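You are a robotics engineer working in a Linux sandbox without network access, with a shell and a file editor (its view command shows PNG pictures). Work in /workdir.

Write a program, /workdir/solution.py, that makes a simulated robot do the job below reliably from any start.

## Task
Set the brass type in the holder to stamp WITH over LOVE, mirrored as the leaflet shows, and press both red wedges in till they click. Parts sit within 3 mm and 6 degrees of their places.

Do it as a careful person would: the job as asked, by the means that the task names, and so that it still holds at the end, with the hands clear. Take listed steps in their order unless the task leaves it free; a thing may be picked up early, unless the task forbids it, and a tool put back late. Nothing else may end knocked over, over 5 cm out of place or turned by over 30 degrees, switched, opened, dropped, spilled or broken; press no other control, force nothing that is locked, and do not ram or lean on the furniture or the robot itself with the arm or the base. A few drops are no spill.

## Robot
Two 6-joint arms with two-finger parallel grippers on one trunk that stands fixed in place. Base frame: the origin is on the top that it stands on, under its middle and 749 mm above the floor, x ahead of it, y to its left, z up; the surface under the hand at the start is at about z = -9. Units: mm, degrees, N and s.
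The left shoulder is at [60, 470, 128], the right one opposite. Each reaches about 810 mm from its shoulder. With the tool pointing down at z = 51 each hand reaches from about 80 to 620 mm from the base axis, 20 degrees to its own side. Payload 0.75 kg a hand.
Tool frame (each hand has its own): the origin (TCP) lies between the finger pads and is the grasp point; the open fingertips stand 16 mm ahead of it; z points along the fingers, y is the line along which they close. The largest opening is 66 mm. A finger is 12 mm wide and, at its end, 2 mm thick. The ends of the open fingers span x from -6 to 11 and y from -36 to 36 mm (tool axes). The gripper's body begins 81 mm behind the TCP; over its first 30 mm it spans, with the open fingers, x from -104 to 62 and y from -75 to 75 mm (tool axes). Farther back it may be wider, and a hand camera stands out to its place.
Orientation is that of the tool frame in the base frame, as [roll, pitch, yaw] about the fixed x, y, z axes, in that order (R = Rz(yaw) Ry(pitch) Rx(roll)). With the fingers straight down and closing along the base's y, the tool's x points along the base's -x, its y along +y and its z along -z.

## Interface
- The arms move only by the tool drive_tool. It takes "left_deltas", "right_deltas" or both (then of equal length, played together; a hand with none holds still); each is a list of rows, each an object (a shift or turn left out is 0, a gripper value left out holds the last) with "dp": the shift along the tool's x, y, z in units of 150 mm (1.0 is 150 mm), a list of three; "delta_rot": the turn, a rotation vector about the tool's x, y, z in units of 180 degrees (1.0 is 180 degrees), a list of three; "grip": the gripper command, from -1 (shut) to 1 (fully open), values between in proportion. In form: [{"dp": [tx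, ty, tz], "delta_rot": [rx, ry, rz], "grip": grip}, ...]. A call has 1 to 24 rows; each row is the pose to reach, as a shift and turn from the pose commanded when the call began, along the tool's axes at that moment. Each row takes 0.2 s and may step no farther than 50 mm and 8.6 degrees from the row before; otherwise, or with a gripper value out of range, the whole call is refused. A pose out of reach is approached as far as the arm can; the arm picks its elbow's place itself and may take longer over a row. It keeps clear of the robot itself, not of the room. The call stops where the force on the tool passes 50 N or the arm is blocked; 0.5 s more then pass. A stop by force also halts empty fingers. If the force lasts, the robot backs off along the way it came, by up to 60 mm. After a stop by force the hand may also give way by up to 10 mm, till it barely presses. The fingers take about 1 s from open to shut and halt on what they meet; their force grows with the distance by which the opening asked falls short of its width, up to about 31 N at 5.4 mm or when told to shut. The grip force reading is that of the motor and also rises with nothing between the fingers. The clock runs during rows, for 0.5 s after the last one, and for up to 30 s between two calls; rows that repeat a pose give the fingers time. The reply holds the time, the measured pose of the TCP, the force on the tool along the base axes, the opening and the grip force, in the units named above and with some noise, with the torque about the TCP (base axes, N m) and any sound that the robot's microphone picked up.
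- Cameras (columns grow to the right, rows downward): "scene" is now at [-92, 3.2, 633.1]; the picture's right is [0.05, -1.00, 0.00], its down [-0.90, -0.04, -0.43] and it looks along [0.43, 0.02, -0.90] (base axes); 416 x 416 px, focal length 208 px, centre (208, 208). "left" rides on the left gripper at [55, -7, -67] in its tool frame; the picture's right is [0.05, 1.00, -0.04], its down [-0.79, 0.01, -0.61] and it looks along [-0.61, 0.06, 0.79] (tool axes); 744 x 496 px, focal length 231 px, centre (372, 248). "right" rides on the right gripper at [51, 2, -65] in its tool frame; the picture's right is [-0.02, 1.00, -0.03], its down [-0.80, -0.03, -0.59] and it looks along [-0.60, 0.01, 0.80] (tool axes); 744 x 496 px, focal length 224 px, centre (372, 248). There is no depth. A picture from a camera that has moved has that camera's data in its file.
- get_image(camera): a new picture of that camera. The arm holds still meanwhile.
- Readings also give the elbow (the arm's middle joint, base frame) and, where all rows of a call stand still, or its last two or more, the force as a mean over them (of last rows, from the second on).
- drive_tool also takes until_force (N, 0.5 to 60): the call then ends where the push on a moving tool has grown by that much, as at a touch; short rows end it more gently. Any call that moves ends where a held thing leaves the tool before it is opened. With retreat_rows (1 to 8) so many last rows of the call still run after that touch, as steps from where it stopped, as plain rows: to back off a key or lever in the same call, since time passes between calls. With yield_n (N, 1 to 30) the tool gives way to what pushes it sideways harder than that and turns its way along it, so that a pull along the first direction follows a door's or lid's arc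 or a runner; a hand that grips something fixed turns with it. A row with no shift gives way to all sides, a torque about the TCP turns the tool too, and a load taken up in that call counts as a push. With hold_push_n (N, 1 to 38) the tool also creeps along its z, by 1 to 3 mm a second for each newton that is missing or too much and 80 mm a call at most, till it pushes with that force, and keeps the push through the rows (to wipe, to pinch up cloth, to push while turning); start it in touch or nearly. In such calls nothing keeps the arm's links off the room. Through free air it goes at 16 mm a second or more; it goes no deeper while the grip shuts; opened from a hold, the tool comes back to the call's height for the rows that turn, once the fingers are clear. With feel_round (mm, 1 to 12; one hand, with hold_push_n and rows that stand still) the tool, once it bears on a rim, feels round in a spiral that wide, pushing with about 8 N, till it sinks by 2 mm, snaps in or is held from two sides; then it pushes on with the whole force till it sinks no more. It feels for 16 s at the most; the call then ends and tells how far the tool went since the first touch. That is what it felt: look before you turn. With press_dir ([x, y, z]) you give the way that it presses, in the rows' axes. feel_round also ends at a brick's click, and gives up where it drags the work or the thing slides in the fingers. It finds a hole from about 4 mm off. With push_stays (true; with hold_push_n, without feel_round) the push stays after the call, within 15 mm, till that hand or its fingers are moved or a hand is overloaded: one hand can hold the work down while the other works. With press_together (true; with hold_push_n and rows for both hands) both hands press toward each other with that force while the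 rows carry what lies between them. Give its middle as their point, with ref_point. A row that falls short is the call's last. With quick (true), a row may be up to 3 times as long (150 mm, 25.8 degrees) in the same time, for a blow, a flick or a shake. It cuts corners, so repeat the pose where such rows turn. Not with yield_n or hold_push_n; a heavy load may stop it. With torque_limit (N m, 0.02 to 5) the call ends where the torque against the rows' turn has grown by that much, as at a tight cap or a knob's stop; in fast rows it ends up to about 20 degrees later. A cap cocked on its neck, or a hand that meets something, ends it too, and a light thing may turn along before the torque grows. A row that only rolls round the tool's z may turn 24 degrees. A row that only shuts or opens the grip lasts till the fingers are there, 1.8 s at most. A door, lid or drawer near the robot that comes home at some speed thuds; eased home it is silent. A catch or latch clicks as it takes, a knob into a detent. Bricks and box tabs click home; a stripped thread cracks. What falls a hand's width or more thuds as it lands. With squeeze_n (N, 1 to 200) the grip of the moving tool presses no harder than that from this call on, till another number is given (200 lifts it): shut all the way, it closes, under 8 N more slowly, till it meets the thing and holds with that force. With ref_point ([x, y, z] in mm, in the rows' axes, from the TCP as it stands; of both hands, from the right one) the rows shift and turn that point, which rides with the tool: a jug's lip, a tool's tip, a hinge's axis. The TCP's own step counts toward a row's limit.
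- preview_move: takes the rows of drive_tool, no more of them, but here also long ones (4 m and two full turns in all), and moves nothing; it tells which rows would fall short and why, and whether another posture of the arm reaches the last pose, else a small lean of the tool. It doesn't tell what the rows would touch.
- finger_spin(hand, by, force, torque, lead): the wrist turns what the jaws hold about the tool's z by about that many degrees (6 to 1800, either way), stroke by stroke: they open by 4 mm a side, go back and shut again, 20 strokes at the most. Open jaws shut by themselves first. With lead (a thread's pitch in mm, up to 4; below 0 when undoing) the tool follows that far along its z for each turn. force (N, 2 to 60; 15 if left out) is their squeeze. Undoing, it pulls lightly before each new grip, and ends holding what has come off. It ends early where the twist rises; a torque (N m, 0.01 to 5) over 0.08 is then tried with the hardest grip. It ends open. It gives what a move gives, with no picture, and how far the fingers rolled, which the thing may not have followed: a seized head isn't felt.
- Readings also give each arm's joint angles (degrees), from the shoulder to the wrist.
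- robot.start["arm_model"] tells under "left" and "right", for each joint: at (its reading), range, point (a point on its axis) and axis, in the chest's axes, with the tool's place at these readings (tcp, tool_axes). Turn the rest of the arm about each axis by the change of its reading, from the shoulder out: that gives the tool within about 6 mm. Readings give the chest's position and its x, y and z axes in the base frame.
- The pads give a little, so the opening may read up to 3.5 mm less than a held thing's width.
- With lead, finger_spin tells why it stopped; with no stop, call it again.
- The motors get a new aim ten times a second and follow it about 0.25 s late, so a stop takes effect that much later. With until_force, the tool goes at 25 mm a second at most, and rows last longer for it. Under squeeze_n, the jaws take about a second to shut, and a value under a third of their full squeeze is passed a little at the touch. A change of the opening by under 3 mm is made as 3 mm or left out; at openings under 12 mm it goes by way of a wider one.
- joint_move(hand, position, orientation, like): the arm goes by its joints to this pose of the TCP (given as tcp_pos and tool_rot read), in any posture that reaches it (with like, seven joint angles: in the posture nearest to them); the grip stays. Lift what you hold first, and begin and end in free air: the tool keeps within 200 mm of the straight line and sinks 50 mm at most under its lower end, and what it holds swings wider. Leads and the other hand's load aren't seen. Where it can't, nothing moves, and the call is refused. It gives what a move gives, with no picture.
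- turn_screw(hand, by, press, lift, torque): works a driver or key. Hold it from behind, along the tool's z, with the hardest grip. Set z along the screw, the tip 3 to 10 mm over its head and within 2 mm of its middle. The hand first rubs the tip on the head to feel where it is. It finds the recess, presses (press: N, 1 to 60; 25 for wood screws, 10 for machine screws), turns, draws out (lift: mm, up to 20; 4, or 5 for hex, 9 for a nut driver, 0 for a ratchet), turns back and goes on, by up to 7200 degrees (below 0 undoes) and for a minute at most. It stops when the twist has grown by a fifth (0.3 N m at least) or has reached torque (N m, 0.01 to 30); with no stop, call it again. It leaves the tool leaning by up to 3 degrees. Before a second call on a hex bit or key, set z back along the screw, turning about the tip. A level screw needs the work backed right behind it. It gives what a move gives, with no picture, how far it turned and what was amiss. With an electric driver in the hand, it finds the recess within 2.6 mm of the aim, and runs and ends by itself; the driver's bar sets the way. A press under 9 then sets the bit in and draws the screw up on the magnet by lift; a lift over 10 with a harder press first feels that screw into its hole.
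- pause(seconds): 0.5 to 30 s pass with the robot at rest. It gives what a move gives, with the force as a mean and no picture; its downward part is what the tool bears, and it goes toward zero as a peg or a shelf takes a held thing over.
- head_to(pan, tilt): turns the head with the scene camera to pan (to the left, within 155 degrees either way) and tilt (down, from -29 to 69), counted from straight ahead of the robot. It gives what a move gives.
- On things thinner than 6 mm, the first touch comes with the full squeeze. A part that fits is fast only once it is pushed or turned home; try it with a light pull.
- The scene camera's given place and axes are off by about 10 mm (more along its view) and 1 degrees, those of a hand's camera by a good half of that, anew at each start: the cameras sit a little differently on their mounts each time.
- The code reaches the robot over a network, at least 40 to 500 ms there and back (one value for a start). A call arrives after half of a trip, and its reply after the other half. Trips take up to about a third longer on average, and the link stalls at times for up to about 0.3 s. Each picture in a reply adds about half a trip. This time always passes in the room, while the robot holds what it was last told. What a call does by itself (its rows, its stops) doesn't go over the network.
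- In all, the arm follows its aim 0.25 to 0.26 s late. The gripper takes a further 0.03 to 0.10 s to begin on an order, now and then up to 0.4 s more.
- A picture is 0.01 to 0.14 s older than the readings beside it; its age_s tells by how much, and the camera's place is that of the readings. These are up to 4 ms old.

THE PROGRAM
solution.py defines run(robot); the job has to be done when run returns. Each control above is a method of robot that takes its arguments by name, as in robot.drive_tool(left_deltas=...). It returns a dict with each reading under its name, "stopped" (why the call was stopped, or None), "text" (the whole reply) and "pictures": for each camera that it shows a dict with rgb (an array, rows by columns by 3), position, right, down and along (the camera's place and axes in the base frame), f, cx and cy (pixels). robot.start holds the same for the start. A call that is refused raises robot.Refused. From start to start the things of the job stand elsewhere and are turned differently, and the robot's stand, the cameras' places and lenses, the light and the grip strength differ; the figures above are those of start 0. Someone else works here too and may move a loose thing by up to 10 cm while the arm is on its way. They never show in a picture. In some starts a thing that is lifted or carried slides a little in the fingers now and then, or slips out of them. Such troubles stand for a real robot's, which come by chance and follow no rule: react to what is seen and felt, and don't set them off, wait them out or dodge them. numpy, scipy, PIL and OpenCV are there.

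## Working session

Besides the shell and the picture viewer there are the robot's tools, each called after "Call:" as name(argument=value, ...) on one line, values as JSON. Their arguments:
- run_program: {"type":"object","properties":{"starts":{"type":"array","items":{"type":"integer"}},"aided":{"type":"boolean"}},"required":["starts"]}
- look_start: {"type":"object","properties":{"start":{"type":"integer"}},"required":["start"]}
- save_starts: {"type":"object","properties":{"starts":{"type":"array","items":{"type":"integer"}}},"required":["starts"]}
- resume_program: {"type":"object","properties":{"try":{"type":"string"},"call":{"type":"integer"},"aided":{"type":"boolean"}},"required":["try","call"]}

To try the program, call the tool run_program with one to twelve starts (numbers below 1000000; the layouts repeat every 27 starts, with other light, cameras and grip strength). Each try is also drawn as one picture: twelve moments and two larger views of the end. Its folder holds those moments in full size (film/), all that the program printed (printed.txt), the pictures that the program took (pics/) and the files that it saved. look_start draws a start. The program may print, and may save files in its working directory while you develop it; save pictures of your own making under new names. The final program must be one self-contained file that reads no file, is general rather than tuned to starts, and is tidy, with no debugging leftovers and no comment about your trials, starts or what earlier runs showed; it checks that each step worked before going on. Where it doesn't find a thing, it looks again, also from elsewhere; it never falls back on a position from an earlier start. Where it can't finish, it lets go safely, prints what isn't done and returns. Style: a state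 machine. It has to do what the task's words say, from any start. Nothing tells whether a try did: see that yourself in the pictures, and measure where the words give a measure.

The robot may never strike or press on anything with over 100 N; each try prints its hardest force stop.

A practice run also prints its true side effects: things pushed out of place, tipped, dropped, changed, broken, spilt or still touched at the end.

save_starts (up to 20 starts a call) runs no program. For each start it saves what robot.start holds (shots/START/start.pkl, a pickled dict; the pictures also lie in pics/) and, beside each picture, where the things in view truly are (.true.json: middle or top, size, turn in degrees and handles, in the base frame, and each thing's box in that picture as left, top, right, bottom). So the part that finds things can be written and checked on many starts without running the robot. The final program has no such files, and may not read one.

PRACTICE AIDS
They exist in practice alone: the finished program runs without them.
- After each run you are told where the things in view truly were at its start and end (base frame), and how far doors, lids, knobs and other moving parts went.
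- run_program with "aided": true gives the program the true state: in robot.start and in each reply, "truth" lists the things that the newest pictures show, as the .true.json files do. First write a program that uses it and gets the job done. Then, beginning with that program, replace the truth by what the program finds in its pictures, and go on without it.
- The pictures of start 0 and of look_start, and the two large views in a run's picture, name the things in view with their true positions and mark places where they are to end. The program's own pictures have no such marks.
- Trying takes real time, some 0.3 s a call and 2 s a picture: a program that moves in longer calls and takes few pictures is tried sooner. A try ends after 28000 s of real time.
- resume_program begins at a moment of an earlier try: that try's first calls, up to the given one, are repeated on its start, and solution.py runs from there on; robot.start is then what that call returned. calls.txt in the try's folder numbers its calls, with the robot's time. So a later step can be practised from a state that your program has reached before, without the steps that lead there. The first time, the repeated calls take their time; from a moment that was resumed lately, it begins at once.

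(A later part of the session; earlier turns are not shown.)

```bash
cd /workdir && cat src/00_head.py src/10_geometry.py src/15_kinematics.py src/50_arm.py src/60_room.py
```

```text
"""Sets the brass type WITH over LOVE in the holder and locks both lines with their wedges.

Lengths are in mm and poses are 4 x 4 matrices. The arms' readings are too rough for this job,
so every grasp and every insertion is steered by the hand's camera, which sees the fingers,
the part and the holder in one picture.
"""
import itertools
import re
from contextlib import suppress
from dataclasses import dataclass, field
from enum import Enum, auto
from functools import lru_cache

import cv2
import numpy as np
from scipy.ndimage import distance_transform_edt, gaussian_filter
from scipy.spatial import ConvexHull
from scipy.spatial.transform import Rotation, Slerp


# ------------------------------------------------------------------------------- geometry

DEG = np.pi / 180
UP = np.array([0.0, 0.0, 1.0])


def pose(position=(0, 0, 0), rotation=np.eye(3)):
    out = np.eye(4)
    out[:3, :3], out[:3, 3] = rotation, position
    return out


def spin(vector):
    return cv2.Rodrigues(np.asarray(vector, float))[0]


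def spin_of(rotation):
    return Rotation.from_matrix(rotation).as_rotvec()


def rot_x(angle):
    return spin((angle, 0, 0))


def rot_y(angle):
    return spin((0, angle, 0))


def rot_z(angle):
    return spin((0, 0, angle))


def inverse(frame):
    return pose(-frame[:3, :3].T @ frame[:3, 3], frame[:3, :3].T)


def apply(frame, points):
    return np.asarray(points) @ frame[:3, :3].T + frame[:3, 3]


def shifted(frame, shift):
    return pose(frame[:3, 3] + shift, frame[:3, :3])


def nudged(frame, step):
    """The frame shifted by step[:3] and turned about its origin by step[3:], in outer axes."""
    return pose(frame[:3, 3] + step[:3], spin(step[3:6]) @ frame[:3, :3])


def difference(new, old):
    """The step that nudges old to new."""
    return np.r_[new[:3, 3] - old[:3, 3], spin_of(new[:3, :3] @ old[:3, :3].T)]


def norm(vectors):
    return np.linalg.norm(vectors, axis=-1)


def unit(vectors):
    return vectors / np.maximum(norm(vectors), 1e-9)[..., None]


def yaw_of(frame, axis=0):
    return np.arctan2(frame[1, axis], frame[0, axis])


def spread(mm, degrees):
    """Standard deviations of a pose, from one or three values each for shift and turn."""
    return np.r_[np.broadcast_to(mm, 3), np.broadcast_to(degrees, 3) * DEG]


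def box(xs, ys, zs):
    return np.array(list(itertools.product(xs, ys, zs)), float)


class Solid:
    """A convex body: its corners, and its planes with normals . x + offsets <= 0 inside."""

    def __init__(self, corners, planes=None):
        self.corners = np.asarray(corners, float)
        if planes is None:
            planes = np.unique(ConvexHull(self.corners).equations.round(5), axis=0)
        self.normals, self.offsets = planes[:, :3], planes[:, 3]

    def at(self, frame, margin=0.0, scale=1.0):
        normals = self.normals @ frame[:3, :3].T
        offsets = self.offsets * scale - normals @ frame[:3, 3] - margin
        return Solid(apply(frame, self.corners * scale), np.c_[normals, offsets])

    def hides(self, points):
        """Which of the points this body covers, seen from the origin."""
        slope = points @ self.normals.T
        slope[np.abs(slope) < 1e-9] = 1e-9
        crossing = -self.offsets / slope
        enter = np.where(slope < 0, crossing, 0).max(1)
        leave = np.where(slope > 0, crossing, 1).min(1)
        return np.maximum(enter, 0) < np.minimum(leave, 1)

    def faces(self):
        """The corners of each face, anticlockwise from outside."""
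        for normal, offset in zip(self.normals, self.offsets):
            ring = self.corners[np.abs(self.corners @ normal + offset) < 0.01]
            spokes = ring - ring.mean(0)
            yield ring[np.argsort(np.arctan2(spokes @ np.cross(normal, spokes[0]), spokes @ spokes[0]))]


# ------------------------------------------------------------------------------ arm geometry

SHOULDERS = {"left": np.array([60.0, 470.0, 128.0]), "right": np.array([60.0, -470.0, 128.0])}
UPPER_ARM, ELBOW_CRANK, FOREARM, HAND_LENGTH = 305.85, 11.227 * DEG, 300.0, 199.7
FINGERTIPS = pose((3.4, 0, 16))
JOINT_LIMITS = np.array([(-175, 175), (-104, 70), (2, 178), (-175, 175), (-105, 126), (-175, 175)]) * DEG


def linkage(side, joints):
    """The tool's pose, and a point on each joint's axis with that axis."""
    shoulder = SHOULDERS[side]
    waist = rot_z(joints[0])
    elbow = shoulder + waist @ rot_y(joints[1] + ELBOW_CRANK)[:, 2] * UPPER_ARM
    forearm = waist @ rot_y(joints[1] + joints[2]) @ rot_z(joints[3])
    wrist = elbow + forearm[:, 2] * FOREARM
    hand = forearm @ rot_y(joints[4]) @ rot_z(joints[5])
    points = np.array([shoulder, shoulder, elbow, wrist, wrist, wrist])
    axes = np.array([UP, waist[:, 1], waist[:, 1], forearm[:, 2], forearm[:, 1], hand[:, 2]])
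    return pose(wrist + hand[:, 2] * HAND_LENGTH, hand), points, axes


def joints_for(side, tools):
    """Joint angles for one or many tool poses, elbow up. Out of reach, the arm is stretched out."""
    wrist = tools[..., :3, 3] - tools[..., :3, 2] * HAND_LENGTH - SHOULDERS[side]
    waist = np.arctan2(wrist[..., 1], wrist[..., 0])
    bend = np.arccos(np.clip((norm(wrist) ** 2 - UPPER_ARM ** 2 - FOREARM ** 2) / (2 * UPPER_ARM * FOREARM), -1, 1))
    upper = (np.arctan2(norm(wrist[..., :2]), wrist[..., 2])
             - np.arctan2(FOREARM * np.sin(bend), UPPER_ARM + FOREARM * np.cos(bend)))
    hand = Rotation.from_euler("ZY", np.stack([waist, upper + bend], -1)).inv().as_matrix() @ tools[..., :3, :3]
    return np.stack([waist, upper - ELBOW_CRANK, bend + ELBOW_CRANK, np.arctan2(hand[..., 1, 2], hand[..., 0, 2]),
                     np.arccos(np.clip(hand[..., 2, 2], -1, 1)), np.arctan2(hand[..., 2, 1], -hand[..., 2, 0])], -1)


def joint_loads(side, joints):
    """Roughly the torque that the arm's weight puts on each joint, in N m."""
    tool, points, axes = linkage(side, joints)
    centres = [(points[1] + 2 * points[2]) / 3, (points[2] + points[3]) / 2, points[3] + 75 * tool[:3, 2]]
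    loads = np.zeros(6)
    for centre, weight, bearers in zip(centres, (8.0, 7.0, 8.0), (2, 3, 6)):
        loads[:bearers] += np.sum(np.cross(centre - points, -weight * UP) * axes, 1)[:bearers] / 1000
    return loads



def jacobian(side, joints):
    tool, points, axes = linkage(side, joints)
    return np.c_[np.cross(axes, tool[:3, 3] - points), axes].T

# --------------------------------------------------------------------------------- driving an arm

ROW_TIME, ROWS_A_CALL, WIDE_OPEN = 0.2, 24, 66.0
DOWN = np.diag([-1.0, 1.0, -1.0])

# How far each joint rests from its order: always, per N m of load, by friction, and by friction per N m.
TRAIL = np.ravel([(0, 0.06, 0.08, 0, 0, 0.02), (0, 0.155, 0.105, 0.25, 0.1, 0),
                  (0.13, 0.36, 0.4, 0.1, 0.19, 0.11), (0, 0.05, 0, 0, 0, 0)]) * DEG
TRAIL_DOUBT = np.ravel([(0.03, 0.08, 0.1, 0.05, 0.05, 0.05), (0, 0.03, 0.03, 0.2, 0.2, 0),
                        (0.05, 0.15, 0.15, 0.06, 0.1, 0.06), (0, 0.02, 0.02, 0, 0, 0)]) * DEG
JOINT_GIVE = np.array([0.15, 0.15, 0.13, 0.3, 0.3, 0.3]) * DEG


class Setback(Exception):
    """A step did not work, and has to be begun again from what the cameras now show."""


def pointing_down(position, yaw=0.0, lean=0.0):
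    """A hand's pose. With a lean above 0 its camera looks down more steeply."""
    return pose(position, rot_z(yaw) @ DOWN @ rot_y(lean))


def timed(path, speed):
    """The pose for each row of a move along a path that starts and ends gently."""
    steps = np.array([difference(after, before) for before, after in zip(path, path[1:])])
    rows = np.r_[0, np.cumsum(np.hypot(norm(steps[:, :3]) / (speed * ROW_TIME), norm(steps[:, 3:]) / (6.5 * DEG)) + 1e-6)]
    count = int(rows[-1] + 4)
    pace = np.minimum(np.minimum(np.arange(count) + 0.7, np.arange(count)[::-1] * 0.8 + 0.4), 2.5)
    places = np.interp(np.cumsum(pace) / pace.sum() * rows[-1], rows, np.arange(len(path)))
    legs = np.minimum(places.astype(int), len(steps) - 1)
    return np.array([nudged(path[leg], (place - leg) * steps[leg]) for leg, place in zip(legs, places)])


class Arm:
    """One arm. Its hand's frame lies between the fingertips, with the tool's axes.

    errors holds what the readings miss: six joint offsets, the shift and tilt of the shoulder,
    and a nudge of the hand. trail tells how the joints sag and stick; it is learnt on the way
    and allowed for in every order.
    """

    def __init__(self, robot, side):
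        self.robot, self.side = robot, side
        self.errors = np.zeros(17)
        self.trail, self.trail_doubt = TRAIL, np.diag(TRAIL_DOUBT ** 2)
        self.mount = None
        self.read_mounts = []
        self.grip = WIDE_OPEN
        self.clicked = False
        self.other = self.last_path = None
        self.read(robot.start)
        self.order, self.in_step = self.joints, False

    def read(self, reply):
        rotation = Rotation.from_euler("xyz", reply[f"{self.side}_tool_rot"], degrees=True).as_matrix()
        self.tool = pose(reply[f"{self.side}_tcp_pos"], rotation)
        self.joints = joints_for(self.side, self.tool)
        self.opening = reply[f"{self.side}_opening"]
        text = reply.get("text", "")
        self.clicked |= bool(re.search(r"heard:.*(snap|click)", text))
        self.stopped = reply.get("stopped") or ("out of reach" if "out of reach" in text else None)
        self.reply = reply

    @property
    def stand(self):
        shoulder = SHOULDERS[self.side]
        return pose(shoulder + self.errors[6:9], spin((*self.errors[9:11], 0))) @ pose(-shoulder)

    @property
    def fingertips(self):
        return nudged(FINGERTIPS, self.errors[11:])

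    @property
    def hand(self):
        return self.stand @ linkage(self.side, self.joints + self.errors[:6])[0] @ self.fingertips

    def joints_at(self, hands):
        return joints_for(self.side, inverse(self.stand) @ hands @ inverse(self.fingertips)) - self.errors[:6]

    def joints_of(self, given):
        """The joints' readings, which a camera's given pose tells more finely than a reply."""
        first = self.read_mounts[0]
        return joints_for(self.side, given @ nudged(first, np.mean([difference(each, first) for each in self.read_mounts], 0)))

    def look(self):
        view = View(self.robot.get_image(camera=self.side)["pictures"][self.side])
        if len(self.read_mounts) < 12:
            self.read_mounts.append(inverse(view.given) @ self.tool)
        self.joints = self.joints_of(view.given)
        if self.mount is None:
            self.find_fingers(view)
        view.pose = self.hand @ self.mount
        view.covers = finger_solids(inverse(self.mount), self.opening + 2, 0.7)
        return view

    def find_fingers(self, view):
        """Measures where the camera truly sits from where it sees the fingers."""
        model, given = finger_model(self.opening), self.read_mounts[-1] @ FINGERTIPS
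        shifts = box(*[np.arange(-15, 15.1, 1.5)] * 2, np.arange(-21, 21.1, 3))
        fit = max((fit_model(view, model, start, 1, np.diag(spread(6, 0.4) ** 2), prior=given)
                   for start in rough_poses(view, model, [given], 1, shifts, 4)), key=lambda each: each.support)
        note("fingers", self.side, fit.support, difference(fit.frame, given)[:3])  #dev
        if fit.support < 0.6:
            raise Setback(f"the {self.side} camera doesn't show its fingers clearly")
        self.mount = inverse(fit.frame)

    def trail_terms(self, joints, ways):
        loads = joint_loads(self.side, joints)
        return np.hstack([np.diag(term) for term in (np.ones(6), loads, -ways, -ways * np.abs(loads))])

    def learn_trail(self, ways):
        slopes = jacobian(self.side, self.joints)
        terms = slopes @ self.trail_terms(self.joints, ways)
        noise = np.diag(spread(0.45, 0.15) ** 2) + slopes * (np.where(ways, 0.03, 3) * DEG) ** 2 @ slopes.T
        surprise = slopes @ (self.joints - self.order) - terms @ self.trail
        weight = np.linalg.inv(terms @ self.trail_doubt @ terms.T + noise)
        if surprise @ weight @ surprise > 40:  #dev
            note("surprise", self.side, surprise / spread(1, 1))  #dev
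        self.in_step &= surprise @ weight @ surprise < 40
        if self.in_step:
            gain = self.trail_doubt @ terms.T @ weight
            self.trail, self.trail_doubt = self.trail + gain @ surprise, self.trail_doubt - gain @ terms @ self.trail_doubt

    def orders_for(self, targets):
        """Joint orders that lead through these joint angles in spite of friction, and the way
        in which each joint moves last."""
        ways = np.zeros_like(targets)
        reached = self.joints
        for way, target in zip(ways, targets):
            way[:] = np.sign(target - reached) * (np.abs(target - reached) > 0.025 * DEG)
            reached = np.where(way, target, reached)
        for row in range(len(ways) - 2, -1, -1):
            ways[row] = np.where(ways[row], ways[row], ways[row + 1])
        for row in range(1, len(ways)):
            ways[row] = np.where(ways[row], ways[row], ways[row - 1])
        return [np.where(way, target - self.trail_terms(target, way) @ self.trail, self.order)
                for target, way in zip([self.joints, *targets], [ways[0], *ways])], ways[-1]

    def send(self, orders, **options):
        """Plays joint orders, a row each, and tells whether they all ran."""
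        tools = [linkage(self.side, self.order)[0]]
        for order in orders:
            last = tools[-1]
            step = difference(linkage(self.side, order)[0], last)
            count = 1 + int(max(norm(step[:3]) / 49, norm(step[3:]) / (8.4 * DEG)))
            tools += [nudged(last, step * (part + 1) / count) for part in range(count)]
        for chunk in np.array_split(np.arange(1, len(tools)), -((1 - len(tools)) // ROWS_A_CALL)):
            steps = inverse(tools[chunk[0] - 1]) @ np.array(tools)[chunk]
            rows = [{"dp": (step[:3, 3] / 150).tolist(), "delta_rot": (spin_of(step[:3, :3]) / np.pi).tolist(),
                     "grip": 2 * self.grip / WIDE_OPEN - 1} for step in steps]
            self.read(self.robot.drive_tool(**{f"{self.side}_deltas": rows}, **options))
            if self.stopped:
                for arm in (self, self.other):
                    arm.read(self.reply)
                    arm.order, arm.in_step = arm.joints, False
                return False
        self.order = orders[-1]
        return True

    def follow(self, path, speed=150.0, grip=None, touching=False):
        """Leads the hand along a path. Moves that touch nothing teach the joints' trail."""
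        self.grip = self.grip if grip is None else float(grip)
        self.last_path = timed([self.hand, *path], speed)
        targets = self.joints_at(self.last_path)
        orders, ways = self.orders_for(targets)
        before = self.joints  #dev
        if not self.send(orders + orders[-1:]):
            raise Setback(f"the {self.side} arm was stopped: {self.stopped}")
        record("move", side=self.side, before=before, targets=targets, orders=orders, ways=ways, joints=self.joints, touching=touching, in_step=self.in_step, error=difference(self.hand, path[-1]))  #dev
        if not touching:
            self.learn_trail(ways)

    def go(self, goal, speed=60.0, grip=None, touching=False):
        self.follow([goal], speed, grip, touching)

    def back_off(self):
        """Goes a little way back along the path on which the arm was stopped."""
        reached = np.argmin([norm(difference(each, self.hand) / spread(3, 1)) for each in self.last_path])
        self.follow(self.last_path[reached::-1][:5], 60, touching=True)

        self.grip = float(opening)
        self.send([self.order] * 4)

    def press_down(self):
        """Presses ever harder on what the fingertips touch, till it clicks; then eases off."""
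        touch, spot = self.order, self.hand[:3, 3]
        per_newton = -JOINT_GIVE * jacobian(self.side, self.joints)[2] / 1000
        for force in range(5, 85, 5):
            order = touch + force * per_newton
            if not self.send([(self.order + order) / 2] + [order] * 3):
                return
            drift = self.hand[:3, 3] - spot
            note("press", force, drift, self.reply[f"{self.side}_force"])  #dev
            if self.clicked or norm(self.reply[f"{self.side}_force"]) > 43 or norm(drift[:2]) > 4.5 or drift[2] < -12:
                break
        self.send(list(np.linspace(self.order, touch, 6)[1:]))

    def fall_in_step(self):
        """After a stop it is only roughly known what pose the arm holds as its order; this gives it one."""
        if not self.in_step:
            self.order = self.joints - self.trail_terms(self.joints, np.zeros(6)) @ self.trail
            tool = linkage(self.side, self.order)[0]
            orientation = Rotation.from_matrix(tool[:3, :3]).as_euler("xyz", degrees=True)
            self.read(self.robot.joint_move(hand=self.side, position=tool[:3, 3].tolist(), orientation=orientation.tolist(),
                                            like=self.reply[f"{self.side}_joint angles"]))
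            note("sync", self.side, (self.joints - self.order) / DEG, self.reply["stopped"])  #dev
            self.in_step = not self.stopped

# ------------------------------------------------------------------------ room for the hands

RELIEF_CORNER, RELIEF_SHAPE = np.array([-50.0, -620.0]), (750, 1240)
SPACE_CELL = 10.0
OUT_OF_THE_QUESTION = 40.0
ROBOT_HALF_WIDTH = 575.0

# By its readings, the robot keeps this point ahead of its wrist so far from a drum round the foot of its arm.
GUARDED_POINT, GUARD_GAP, GUARD_DRUM = np.array([-6.6, 0.0, 152.7]), 58.0, 100.0


@lru_cache(None)
def hand_points(opening):
    """Points on the fingers' ends, on the hand's underside, and all over the hand."""
    def fingers(heights, count):
        return np.concatenate([box(np.linspace(-5 - min(0.36 * up, 25), 5 + min(0.25 * up, 20), count),
                                   np.outer((1, -1), opening / 2 + np.array([min(0.1 * up, 5), 2 + 0.42 * up])).ravel(),
                                   (-up,)) for up in heights])

    underside = np.r_[fingers((40, 60, 80), 3), box((44, 62), (-12, 12), (-75, -105)),
                      box((-32, 32), np.linspace(-75, 75, 8), (-97,)),
                      box((-60, -85, -110), (-28, -9, 9, 28), (-106,)), box((-113,), (-28, -9, 9, 28), (-130, -165))]
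    whole = np.r_[fingers((0, 20), 2), underside, box((-32, 32), (-75, 0, 75), (-130,)),
                  box((-30, 30), (-30, 30), (-165, -205, -245))]
    return fingers((0, 4, 8, 13, 19, 27), 4), underside, whole


class Room:
    """What stands in the arms' way: a relief of the low things, the distance to tall ones, and
    the walls that may stand at the table's sides."""

    def __init__(self, overview, shift):
        self.overview, self.shift = overview, shift
        self.trays = [tray + shift for tray in overview.trays]
        self.walls = np.maximum(overview.sides + shift[1] * np.array([1, -1]) - 20, ROBOT_HALF_WIDTH)
        ground = MAP_POINTS[::2, ::2]
        heights = np.where(norm(ground) < 40, 500.0, 0.0)
        for shoulder in SHOULDERS.values():
            heights[norm(ground - shoulder[:2]) < 45] = 150
        cells = np.round((overview.columns[:, :2] + shift - MAP_CORNER) / SPACE_CELL).astype(int)
        np.maximum.at(heights, tuple(np.clip(cells, 0, np.array(heights.shape) - 1).T), overview.columns[:, 2])
        self.space = distance_transform_edt(heights[..., None] <= np.arange(0, 520, SPACE_CELL)) * SPACE_CELL
        self.lay_out(-5.0, [])

    def lay_out(self, table, solids):
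        """Builds the relief anew from the table's height and the solids that are on it."""
        def raise_to(relief, outline, height):
            cells = cv2.convexHull(np.round(outline[:, :2] - RELIEF_CORNER)[:, ::-1].astype(np.int32))
            cv2.fillConvexPoly(relief, cells, float(height))

        fine, rims = np.full((2, *RELIEF_SHAPE), table, np.float32)
        plates = [box((-45, 165), (side * 365, side * ROBOT_HALF_WIDTH), (22,)) for side in (1, -1)] + [box((-55, 55), (-55, 55), (15,))]
        for corners in sorted(plates + [solid.corners for solid in solids], key=lambda corners: corners[:, 2].max()):
            raise_to(fine, corners, corners[:, 2].max())
        for tray in self.trays:
            raise_to(rims, tray, table + TRAY_RIM)
        self.table = table
        self.coarse = cv2.dilate(np.maximum(fine, rims), np.ones((23, 23), np.uint8))
        self.fine = cv2.dilate(np.where(fine > table + 1, fine, fine - 4), np.ones((3, 3), np.uint8))

    def ground_at(self, spot):
        depth = max([cv2.pointPolygonTest(tray.astype(np.float32), (spot[0], spot[1]), True) for tray in self.trays] + [-99])
        return self.table + TRAY_FLOOR * np.clip(0.5 + depth / 40, 0, 1)

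    def height_at(self, spot):
        return look_up(self.coarse, RELIEF_CORNER, 1, spot[:2])

    def clearance(self, points):
        return look_up(self.space, np.r_[MAP_CORNER, 0], SPACE_CELL, points)

    def cost(self, arm, hands, opening):
        """How awkward each of these poses is for an arm: 0 where it has reach and room to spare."""
        hands = np.asarray(hands)
        joints = arm.joints_at(hands)
        spare = np.minimum(joints - JOINT_LIMITS[:, 0], JOINT_LIMITS[:, 1] - joints) / DEG
        spare[:, 2] = np.minimum(spare[:, 2], (joints[:, 2] - ELBOW_CRANK) / DEG - 14)
        spare[:, 4] = np.minimum(spare[:, 4], joints[:, 4] / DEG - 12)
        cost = np.sum((18 - spare).clip(0) ** 2 / 100 + OUT_OF_THE_QUESTION * (spare < 3), 1) + 0.02 * joints[:, 5] ** 2
        near = cost < OUT_OF_THE_QUESTION
        if not near.any():
            return cost
        hands, joints = hands[near], joints[near]
        fingers, underside, whole = (points @ hands[:, :3, :3].transpose(0, 2, 1) + hands[:, None, :3, 3]
                                     for points in hand_points(round(opening)))
        for relief, points, margin in ((self.fine, fingers, 0.5), (self.coarse, underside, 8.0)):
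            sunk = (look_up(relief, RELIEF_CORNER, 1, points[..., :2]) + margin - points[..., 2]).max(1).clip(0)
            cost[near] += sunk * (0.5 + 0.15 * sunk)
        elbows, elbow_backs = (SHOULDERS[arm.side] + UPPER_ARM * np.c_[
            np.sin(upper) * np.cos(joints[:, 0]), np.sin(upper) * np.sin(joints[:, 0]), np.cos(upper)]
            for upper in (joints[:, 1] + ELBOW_CRANK, joints[:, 1] - 6 * DEG))
        wrists = hands[:, :3, 3] - hands[:, :3, 2] * (HAND_LENGTH + FINGERTIPS[2, 3])
        forearms = wrists[:, None] + np.linspace(0, 1, 9)[:, None] * (elbows - wrists)[:, None]
        clearance = np.minimum(self.clearance(whole).min(1), self.clearance(forearms).min(1) - 30)
        across = np.c_[whole[..., 1], elbow_backs[:, 1]]
        to_wall = np.minimum(self.walls[0] - across, self.walls[1] + across).min(1)
        forearm = Rotation.from_euler("ZY", np.c_[joints[:, 0], joints[:, 1] + joints[:, 2]])
        guarded = elbows + forearm.apply(FOREARM * UP + Rotation.from_euler("ZYZ", joints[:, 3:]).apply(GUARDED_POINT))
        beyond = np.c_[norm(guarded[:, :2] - SHOULDERS[arm.side][:2]), guarded[:, 2]] - GUARD_DRUM
        to_guard = norm(beyond.clip(0)) - GUARD_GAP
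        for gap, wanted, give in ((clearance, 50, 20), (to_wall, 40, 13), (to_guard, 30, 14)):
            cost[near] += ((wanted - gap).clip(0) / give) ** 4 + OUT_OF_THE_QUESTION * (gap <= 0)
        return cost

    def free_spots(self):
        """Places on the bare table where a part can be put down."""
        bare = reshaped(self.overview.bare, (cv2.MORPH_CLOSE, 45), (cv2.MORPH_ERODE, 85))[::2, ::2]
        spots = np.insert(MAP_POINTS[::2, ::2][bare] + self.shift, 2, self.table, 1)
        around = spots[:, None, :2] + box((-25, 0, 25), (-25, 0, 25), (0,))[:, :2]
        flat = look_up(self.coarse, RELIEF_CORNER, 1, around).max(1) < self.table + 1
        return spots[flat & (self.clearance(spots + 100 * UP) > 85) & (spots[:, 0] > 80)]
```

```bash
cd /workdir && cat src/65_planning.py src/55_calibration.py src/42_examine.py
```

```text
# ------------------------------------------------------------------------------------ planning

GREATEST_LEAN = 52 * DEG
GRIP_PLAY, HOVER, TRAVEL_HEIGHT = 9.0, 34.0, 65.0
COST_OF_A_PICK = 2.5
CLEAR_SIGHT = rot_y(-20 * DEG)[:, 2]


class NoView(Setback):
    """No hand can bring its camera over a place."""


@lru_cache(None)
def grasp_turns():
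    """The hand's rotations in a part's frame that close the fingers on two opposite faces."""
    return np.array([faces @ rot_z(flip) @ DOWN @ rot_y(angle * DEG) for faces in (UPRIGHT, rot_z(90 * DEG), rot_x(90 * DEG))
                     for flip in (0, np.pi) for angle in range(0, 360, 5)])


def grasps_of(part):
    """The hand's poses in a part's frame, with the fingertips just short of its middle."""
    grasps = np.tile(np.eye(4), (len(grasp_turns()), 1, 1))
    grasps[:, :3, :3] = grasp_turns()
    grasps[:, :3, 3] = UP * BODY_HEIGHT * part.scale / 2 - 1.5 * grasp_turns()[:, :, 2]
    return grasps


def span_of(part, grasp):
    return np.abs(grasp[..., :3, 1]) @ part.size


def grasp_costs(room, arms, part, grasps, along=None):
    """How awkward it is for each arm to get to the part, where it is, and away with each grasp.
    In the holder, along is the way to the letters that are already set."""
    hands = part.frame @ grasps
    lean = np.arccos(np.clip(-hands[:, 2, 2], -1, 1))
    across = np.abs(grasps[:, 1, 1]) > 0.9
    camera_low = (-hands[:, 2, 0]).clip(0)
    if along is None:
        prices = 0.7 * (lean / GREATEST_LEAN) ** 2 + 0.3 * camera_low + 1.5 * ~across
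    else:
        over_neighbour = (-hands[:, :3, 2] @ along - (part.size[0] - 12) / 30).clip(0)
        prices = np.where(across, 3 * (lean / GREATEST_LEAN) ** 2 + 3 * camera_low + 20 * over_neighbour, np.inf)
    possible = (lean < GREATEST_LEAN) & (np.abs(hands[:, 2, 1]) < 0.6) & np.isfinite(prices)
    costs = np.full((len(arms), len(grasps)), np.inf)
    spans = span_of(part, grasps).round()
    for span in np.unique(spans[possible]):
        chosen = possible & (spans == span)
        stages = np.r_[hands[chosen], hands[chosen] @ pose(-HOVER * UP), pose((TRAVEL_HEIGHT - 12) * UP) @ hands[chosen]]
        costs[:, chosen] = [room.cost(arm, stages, span + GRIP_PLAY).reshape(3, -1).max(0) for arm in arms]
    return np.where(costs + prices < OUT_OF_THE_QUESTION, costs + prices, np.inf)


@dataclass
class Transfer:
    """One pick and place: by which arm, with which grasp, and where to."""
    arm: Arm
    grasp: np.ndarray
    target: np.ndarray
    final: bool
    cost: float


def stopovers(room, part, goal, rests):
    """Poses on the bare table in which the part may be put down to be gripped anew."""
    spots = room.free_spots()
    merit = np.minimum(room.clearance(spots + 100 * UP), 170) - 0.2 * (norm(spots - part.middle) + norm(spots - goal[:3, 3]))
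    frames = []
    for _ in range(5):
        if len(spots):
            spot = spots[merit.argmax()]
            frames += [Part.resting(part.name, part.scale, spot, rot_z(yaw * DEG) @ rest).frame
                       for rest in np.unique(np.round(rests), axis=0) for yaw in range(0, 360, 30)]
            apart = norm(spots - spot) > 70
            spots, merit = spots[apart], merit[apart]
    return frames


def plan_transfer(room, arms, part, goal, failed):
    """The first pick and place on the cheapest way to bring a part to its goal in the holder.
    A letter not yet read is first stood on the table. Grasps like those of failed transfers count as dearer."""
    grasps = grasps_of(part)
    goals = [goal, goal @ pose(rotation=rot_z(np.pi))][:1 + (part.name in REVERSIBLE)]
    pick = grasp_costs(room, arms, part, grasps)
    for transfer in failed:
        pick[arms.index(transfer.arm)] += 1.5 * (np.sum(grasp_turns() * transfer.grasp[:3, :3], (1, 2)) > 2.9)
    pick = pick.ravel()
    frames = list(goals)
    costs = [grasp_costs(room, arms, part.at(frame), grasps, goal[:3, 0]).ravel() for frame in goals]
    unread = part.name != WEDGE and part.score < SURE
    if unread or np.min(pick + costs) > 2 * COST_OF_A_PICK:
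        rests = [UPRIGHT] + part.tumbled * [ON_SIDE, ON_SIDE.T, rot_x(np.arctan2(*part.frame[2, 1:3].round()))]
        frames += stopovers(room, part, goal, rests)
        costs += [grasp_costs(room, arms, part.at(frame), grasps).ravel() for frame in frames[len(goals):]]
    costs = np.array(costs)
    onward = np.where(np.arange(len(frames)) < len(goals), 0, np.inf)
    for picks in range(5):
        if unread and picks == 2:
            costs[:len(goals)] = onward[:len(goals)] = onward[np.array(frames)[:, 2, 2] < 0.5] = np.inf
        once_held = np.min(costs + onward[:, None], 0)
        onward = np.minimum(onward, COST_OF_A_PICK + np.min(costs + once_held, 1))
    totals = pick + costs + onward[:, None]
    place, choice = np.unravel_index(totals.argmin(), totals.shape)
    note("plan", part.name, arms[choice // len(grasps)].side, "costs", pick[choice], costs[place, choice], onward[place], "grasp z", grasps[choice % len(grasps)][:3, 2], "to", frames[place][:3, 3], frames[place][:3, 2])  #dev
    if np.isinf(totals.min()):
        raise Setback(f"no grasp brings the {part.name} to its place")
    return Transfer(arms[choice // len(grasps)], grasps[choice % len(grasps)], frames[place], place < len(goals), totals.min())


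def turning(start, goal, turn, whole_turn):
    """Rotations in small steps from one to another. Of the whole turn that the joints allow,
    so much is made about the vertical, and the rest as a roll of the hand."""
    end = rot_z(-turn) @ goal
    tilt = unit(np.cross(start[:, 2], end[:, 2])) * np.arccos(min(start[:, 2] @ end[:, 2], 1))
    roll = np.unwrap([turn - whole_turn, yaw_of((spin(tilt) @ start).T @ end)])[1]
    return [rot_z(share * turn) @ spin(share * tilt) @ start @ rot_z(share * roll)
            for share in np.linspace(0, 1, 2 + int((abs(turn - roll) + norm(tilt)) * 6))]


def swinging_path(points, rotations, window):
    """A path over some points. The hand turns within a window between the first and last corner."""
    along = np.r_[0, np.cumsum(norm(np.diff(points, axis=0)) + 1e-6)]
    turns_at = np.linspace(*np.interp(window, (0, 1), (along[1], along[-2])), len(rotations))
    marks = np.unique(np.r_[np.arange(0, along[-1], 25), along, turns_at])
    turned_to = Slerp(turns_at, Rotation.from_matrix(rotations))(marks.clip(turns_at[0], turns_at[-1])).as_matrix()
    return [pose([np.interp(mark, along, axis) for axis in points.T], rotation) for mark, rotation in zip(marks, turned_to)]


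def plan_path(room, arm, goal):
    """A clear path for the hand, which travels over the low things and no higher than needed."""
    start, floor = arm.hand, room.table + TRAVEL_HEIGHT
    waist, *_, wrist = arm.joints_at(goal) - arm.joints
    turnings = [turning(start[:3, :3], goal[:3, :3], turn, waist - wrist) for turn in (waist, waist - wrist)]
    middle = (start[:3, 3] + goal[:3, 3]) / 2
    detours = [np.zeros(3)] + [rot_z(angle * DEG)[:, 0] * far for far in (60, 130) for angle in range(0, 360, 60)]
    options = [(0.01 * rise + 0.004 * norm(detour) + 0.1 * (window != (0, 1)), rise, detour, window, rotations)
               for rise in (0, 60, 130, 210) for detour in detours
               for window in ((0, 1), (0, 0.05), (0.95, 1), (0.45, 0.55)) for rotations in turnings]
    best_cost, best_path = np.inf, None
    for price, rise, detour, window, rotations in sorted(options, key=lambda option: option[0]):
        if price >= best_cost:
            break
        corners = [np.r_[point[:2], max(point[2], floor + rise)] for point in (start[:3, 3], middle + detour, goal[:3, 3])]
        path = swinging_path(np.array([start[:3, 3], *corners, goal[:3, 3]]), rotations, window)
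        costs = room.cost(arm, path, max(arm.opening, 40))
        jump = np.abs(np.diff(arm.joints_at(np.array(path)), axis=0)).max() > 60 * DEG
        cost = price + np.max(costs - np.linspace(costs[0], costs[-1], len(path))) + 100 * jump
        if cost < best_cost:
            best_cost, best_path = cost, path
    if best_cost > 0.3:  #dev
        note("path", arm.side, best_cost, max(each[2, 3] for each in best_path))  #dev
    if best_cost > OUT_OF_THE_QUESTION:
        raise Setback(f"the {arm.side} hand has no clear path")
    return best_path


def plan_look(room, arms, point, distance, yaws=range(-180, 180, 20), slant=10):
    """An arm and a pose from which its camera sees a point well clear of the fingers.
    slant is the angle wanted between the line of sight and the vertical."""
    best = (OUT_OF_THE_QUESTION, None, None)
    for arm in arms:
        camera = np.array([50.0, 0.0, -83.0]) if arm.mount is None else arm.mount[:3, 3]
        outward = unit(np.cross(point - SHOULDERS[arm.side], UP))
        hands, prices = [], []
        for yaw, lean, reach, farther in itertools.product(yaws, (-25, -10, 5, 15), (0, 15, 30), (0, 40, 100)):
            turn = spin(outward * reach * DEG) @ pointing_down(point, yaw * DEG, lean * DEG)[:3, :3]
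            sight = turn @ CLEAR_SIGHT
            hands.append(pose(point - sight * (distance + farther) - turn @ camera, turn))
            prices.append(0.02 * farther + 0.04 * abs(np.arccos(-sight[2]) / DEG - slant))
        effort = np.abs(arm.joints_at(np.array(hands)) - arm.joints) @ (0.5, 0.3, 0.3, 0.1, 0.1, 0.2)
        costs = room.cost(arm, hands, WIDE_OPEN) + prices + effort + 0.01 * norm(point - SHOULDERS[arm.side])
        best = min(best, (costs.min(), arm, hands[costs.argmin()]), key=lambda option: option[0])
    if best[1] is None:
        raise NoView("no hand can look there")
    return best[1:]


def plan_press(room, arms, point):
    """The arm, and the pose of its shut hand, that press down best on a point."""
    options = []
    for arm in arms:
        outward = unit(np.cross(point - SHOULDERS[arm.side], UP))
        turns = list(itertools.product((0, 6, 12), range(0, 360, 15)))
        hands = [pose(point, spin(outward * reach * DEG) @ rot_z(yaw * DEG) @ DOWN) for reach, yaw in turns]
        costs = room.cost(arm, hands, 0) + [0.15 * reach for reach, _ in turns] + 0.01 * norm(point - SHOULDERS[arm.side])
        options.append((costs.min(), arm, hands[costs.argmin()]))
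    cost, arm, hand = min(options, key=lambda option: option[0])
    if cost > OUT_OF_THE_QUESTION:
        raise Setback("no hand reaches the wedge")
    return arm, hand


def plan_put_down(room, arm, part):
    """Where on the bare table an arm can set down the part that it holds."""
    grasp = inverse(part.frame) @ arm.hand
    rests = sorted(BOX_TURNS, key=lambda rest: -rest[2] @ part.frame[2, :3])[:1]
    frames = stopovers(room, part, part.frame, rests)
    costs = room.cost(arm, np.array(frames) @ grasp, arm.opening + GRIP_PLAY)
    return Transfer(arm, grasp, frames[costs.argmin()], False, costs.min())

# ------------------------------------------------- calibrating both arms on the bolted-down holder

ARM_DOUBT = np.r_[np.array([1.5, 1.5, 1.5, 3, 2, 3]) * DEG, spread(3, 0.4)[:5], spread((0.4, 0.4, 0.8), 0.3)]


class Calibration:
    """Estimates the holder's place and size and the arms' errors from all views of the holder."""

    def __init__(self, arms, spot):
        self.arms = arms
        self.prior = np.r_[spot, 5.0, -90 * DEG, 1.0, np.zeros(2 * len(ARM_DOUBT))]
        self.stiffness = np.diag(np.r_[30, 30, 6, 20 * DEG, 0.06, ARM_DOUBT, ARM_DOUBT] ** -2.0)
        self.state, self.covariance = self.prior.copy(), np.linalg.inv(self.stiffness)
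        self.sightings = []

    @property
    def holder(self):
        return pose(self.state[:3], rot_z(self.state[3]))

    @property
    def scale(self):
        return self.state[4]

    @property
    def table(self):
        return self.state[2] - HOLDER_FLOOR * self.scale

    def columns(self, arm):
        return 5 + len(ARM_DOUBT) * self.arms.index(arm) + np.arange(len(ARM_DOUBT))

    def mismatch(self, arm, joints, seen):
        """How far off the holder is where a view puts it, and how that changes with the state.
        seen is its pose in the camera's frame, were its scale 1."""
        tool, points, axes = linkage(arm.side, joints + arm.errors[:6])
        stand = arm.stand
        hand = stand @ tool @ arm.fingertips
        camera = hand @ arm.mount
        holder = camera @ pose(seen[:3, 3] * self.scale, seen[:3, :3])

        def turns(about, through):
            return np.c_[np.cross(about, holder[:3, 3] - through), about]

        slopes = np.zeros((6, len(self.state)))
        slopes[(0, 1, 2, 5), (0, 1, 2, 3)] = -1
        slopes[:3, 4] = camera[:3, :3] @ seen[:3, 3]
        slopes[:, self.columns(arm)] = np.r_[
            turns(axes @ stand[:3, :3].T, apply(stand, points)), np.eye(3, 6), turns(np.eye(2, 3), SHOULDERS[arm.side]),
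            hand[:3, :3].T @ np.eye(3, 6), turns(hand[:3, :3].T, hand[:3, 3])].T
        return difference(holder, self.holder), slopes

    def doubt(self, arm, view):
        """The covariance of the holder's pose in this view's frame."""
        seen = inverse(view.pose) @ self.holder
        slopes = self.mismatch(arm, arm.joints, pose(seen[:3, 3] / self.scale, seen[:3, :3]))[1]
        slopes = np.kron(np.eye(2), view.pose[:3, :3].T) @ slopes
        return 2 * slopes @ self.covariance @ slopes.T + np.diag(spread(0.5, 0.15) ** 2)

    def add(self, arm, view, fit):
        turn = np.kron(np.eye(2), view.pose[:3, :3])
        noise = 4 * turn @ np.linalg.inv(fit.information + 1e-6 * np.eye(6)) @ turn.T + np.diag(spread(0.15, 0.06) ** 2)
        self.sightings.append((arm, view.given, pose(fit.frame[:3, 3] / self.scale, fit.frame[:3, :3]), np.linalg.inv(noise)))
        joints = [each.joints_of(given) for each, given, _, _ in self.sightings]
        for tolerance in (1e6, 300, 30, 15):
            matrix, pull = self.stiffness.copy(), self.stiffness @ (self.prior - self.state)
            for (each, _, seen, weight), angles in zip(self.sightings, joints):
                off, slopes = self.mismatch(each, angles, seen)
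                weighted = slopes.T @ weight / (1 + off @ weight @ off / tolerance)
                matrix += weighted @ slopes
                pull -= weighted @ off
            self.covariance = np.linalg.inv(matrix)
            self.state = self.state + self.covariance @ pull
            for each in self.arms:
                each.errors = self.state[self.columns(each)]
        view.pose = arm.hand @ arm.mount
        note("calibration", arm.side, self.state[:3], self.state[3] / DEG, self.scale, off / spread(1, 1))  #dev

    def sight_holder(self, arm, view, covers=()):
        """Finds the holder in a view and learns from it. Gives its pose as seen from there, or None."""
        model, doubt = holder_model(), self.doubt(arm, view)
        expected = inverse(view.pose) @ self.holder
        axes = expected[:3, :3]
        reach = np.minimum(2.2 * np.sqrt(np.diag(axes.T @ doubt[:3, :3] @ axes)), (55, 55, 30))
        guesses = [expected]
        if reach.max() > 4:
            swing = np.ceil(min(2.2 * np.sqrt(np.trace(doubt[3:, 3:])) / DEG, 24) / 3 - 0.5) * 3
            frames = [expected @ pose(rotation=rot_z(yaw * DEG)) for yaw in np.arange(-swing, swing + 1, 3)]
            shifts = box(*[np.arange(-(far // step), far // step + 1) * step for far, step in zip(reach, (2.5, 2.5, 7))])
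            guesses = [fit_model(view, model, start, self.scale, 4 * doubt, (10, 8, 6, 4, 3, 2), covers, expected)
                       for start in rough_poses(view, model, frames, self.scale, shifts @ axes.T, 6, covers, blur=2.5)]
            guesses = [max(guesses, key=lambda each: each.support).frame]
        fit = max((fit_model(view, model, guesses[0] @ pose((along, 0, 0)), self.scale, 4 * doubt, (3, 2, 2, 1.5), covers, expected)
                   for along in ((0, -3, 3) if reach[0] > 2 else (0,))), key=lambda each: each.support)
        note("holder", fit.support, fit.count, reach, (inverse(expected) @ fit.frame)[:3, 3])  #dev
        if fit.support < 0.6 or fit.count < 60:
            return None
        self.add(arm, view, fit)
        seen = self.sightings[-1][2]
        return pose(apply(view.pose, seen[:3, 3] * self.scale), self.holder[:3, :3])

# ------------------------------------------------- finding a part in any pose, from several views

BOX_TURNS = Rotation.create_group("O").as_matrix().round()


def stray_spots(view, name, known, height):
    """Where the picture shows a part-sized patch of a part's colour that no known part explains."""
    spots = []
    for patch in unexplained(view, name, known):
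        outline = view.on_plane(cv2.convexHull(patch.astype(np.int32))[:, 0], height)
        if 80 < cv2.contourArea(outline[:, :2].astype(np.float32)) < 3000:
            spots.append(view.on_plane(patch.mean(0), height))
    return spots


def tinted_middle(views, name, spot, solids):
    """The place near a spot, outside the solids, that most views show in a part's colour."""
    points = box(*[np.arange(-36, 37, 3)] * 3) + spot
    votes = np.mean([sample(tinted(view, name), view.project(apply(inverse(view.pose), points))[None])[0]
                     for view in views], 0) ** 4
    for solid in solids:
        votes *= np.max(points @ solid.normals.T + solid.offsets, 1) > 1
    return points[gaussian_filter(votes.reshape(25, 25, 25), 2.5, mode="constant").argmax()]


def edge_frames(views, name, spot, count):
    """The rotations whose axes run best along the edges of a part near this spot."""
    planes, weights = [], []
    for view in views:
        pixels = np.argwhere(cv2.dilate(tinted(view, name), np.ones((5, 5), np.uint8)))[:, ::-1]
        pixels = pixels[norm(np.cross(unit(view.rays(pixels)), spot - view.pose[:3, 3])) < 25]
        for layer in (RED if name == WEDGE else BRASS, CREASE):
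            slopes = view.slopes(layer, 1.2)[pixels[:, 1], pixels[:, 0]]
            planes.append(unit(np.cross(view.rays(pixels), view.rays(pixels + unit(slopes[:, ::-1] * (1, -1))))))
            weights.append((norm(slopes) - 0.35).clip(0))
    planes, weights = np.concatenate(planes), np.concatenate(weights)
    planes, weights = planes[weights > 0].astype(np.float32), weights[weights > 0].astype(np.float32)
    turns = Rotation.from_rotvec(box(*[np.arange(-45, 46, 6)] * 3) * DEG).as_matrix()
    along = np.array([np.exp(-(turn.T.astype(np.float32) @ planes.T / 0.07) ** 2) @ weights for turn in turns])
    scores, found = np.sqrt(along).sum(1), []
    for _ in range(count):
        found.append(turns[scores.argmax()])
        scores[np.einsum("aij,bij->ab", turns, found[-1] @ BOX_TURNS).max(1) > 1 + 2 * np.cos(14 * DEG)] = 0
    return found


def turned(part, middle, rotation):
    """The part with this rotation and the middle of its body there."""
    return part.at(pose(middle - rotation[:, 2] * BODY_HEIGHT * part.scale / 2, rotation))


def black_on_face(view, part, covers):
    """How many more black spots a letter shows on its face than on its plain sides."""
    grid = box(*[np.linspace(-1, 1, 9)] * 3)
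    grid = grid[np.sum(np.abs(grid) == 1, 1) == 1]
    frame = inverse(view.pose) @ part.frame
    points = apply(frame, (grid + UP) * (WIDTHS[part.name], BODY_DEPTH, BODY_HEIGHT) * part.scale / 2)
    seen = view.shows(points, covers) & (np.sum(np.trunc(grid) @ frame[:3, :3].T * unit(points), 1) < -0.25)
    _, green, blue = sample(view.rgb, view.project(points)[None])[0].T
    return np.where(grid[:, 2] == 1, 1, -1) @ (seen & (green < 60) & (green < 1.45 * blue + 3))


def fit_in_views(views, covers, part):
    """The part drawn on to several pictures. Its score falls where they disagree, and rises
    where they show its black face on the right side."""
    for _ in range(3):
        fits = [fit_part(view, part, in_camera(view, spread(0.7, 2)), hiding, (4, 2.5, 2)) for view, hiding in zip(views, covers)]
        steps = np.array([difference(fit.frame, part.frame) for fit in fits])
        scores = np.array([fit.score for fit in fits])
        step = np.average(steps, 0, scores.clip(0.05) ** 4)
        part = part.at(nudged(part.frame, step))
    part.score = np.mean(scores * np.exp(-np.sum(((steps - step) / spread(8, 15)) ** 2, 1)))
    if part.name != WEDGE:
        part.score += 0.2 * np.tanh(sum(map(black_on_face, views, fits, covers)) / 25)
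    return part


def examine(views, solids, guess):
    """The part that lies somehow near a guessed place, with solids that may hide it."""
    covers = [[solid.at(inverse(view.pose)) for solid in solids] for view in views]
    spot, shifts = tinted_middle(views, guess.name, guess.middle, solids), box(*[np.arange(-12, 13, 2)] * 3)
    placed = []
    for frame in edge_frames(views, guess.name, spot, 5):
        for order in itertools.permutations(range(3)):
            part = turned(guess, spot, frame[:, order] * np.linalg.det(frame[:, order]))
            scores = sum(edge_scores(view, block_model(part.name), inverse(view.pose) @ part.frame, part.scale,
                                     shifts @ view.pose[:3, :3], hiding, 2.0) for view, hiding in zip(views, covers))
            placed.append((scores.max(), spot + shifts[scores.argmax()], part.frame[:3, :3]))
    fits = [fit_in_views(views, covers, turned(guess, middle, rotation * flip))
            for _, middle, rotation in sorted(placed, key=lambda each: -each[0])[:10]
            for flip in ((1, 1, 1), (1, -1, -1), (-1, 1, -1), (-1, -1, 1))[:2 if guess.name in REVERSIBLE else 4]]
    record("examined", fits=[(f.name, f.frame, f.score) for f in fits])  #dev
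    return max(fits, key=lambda fit: fit.score)
```

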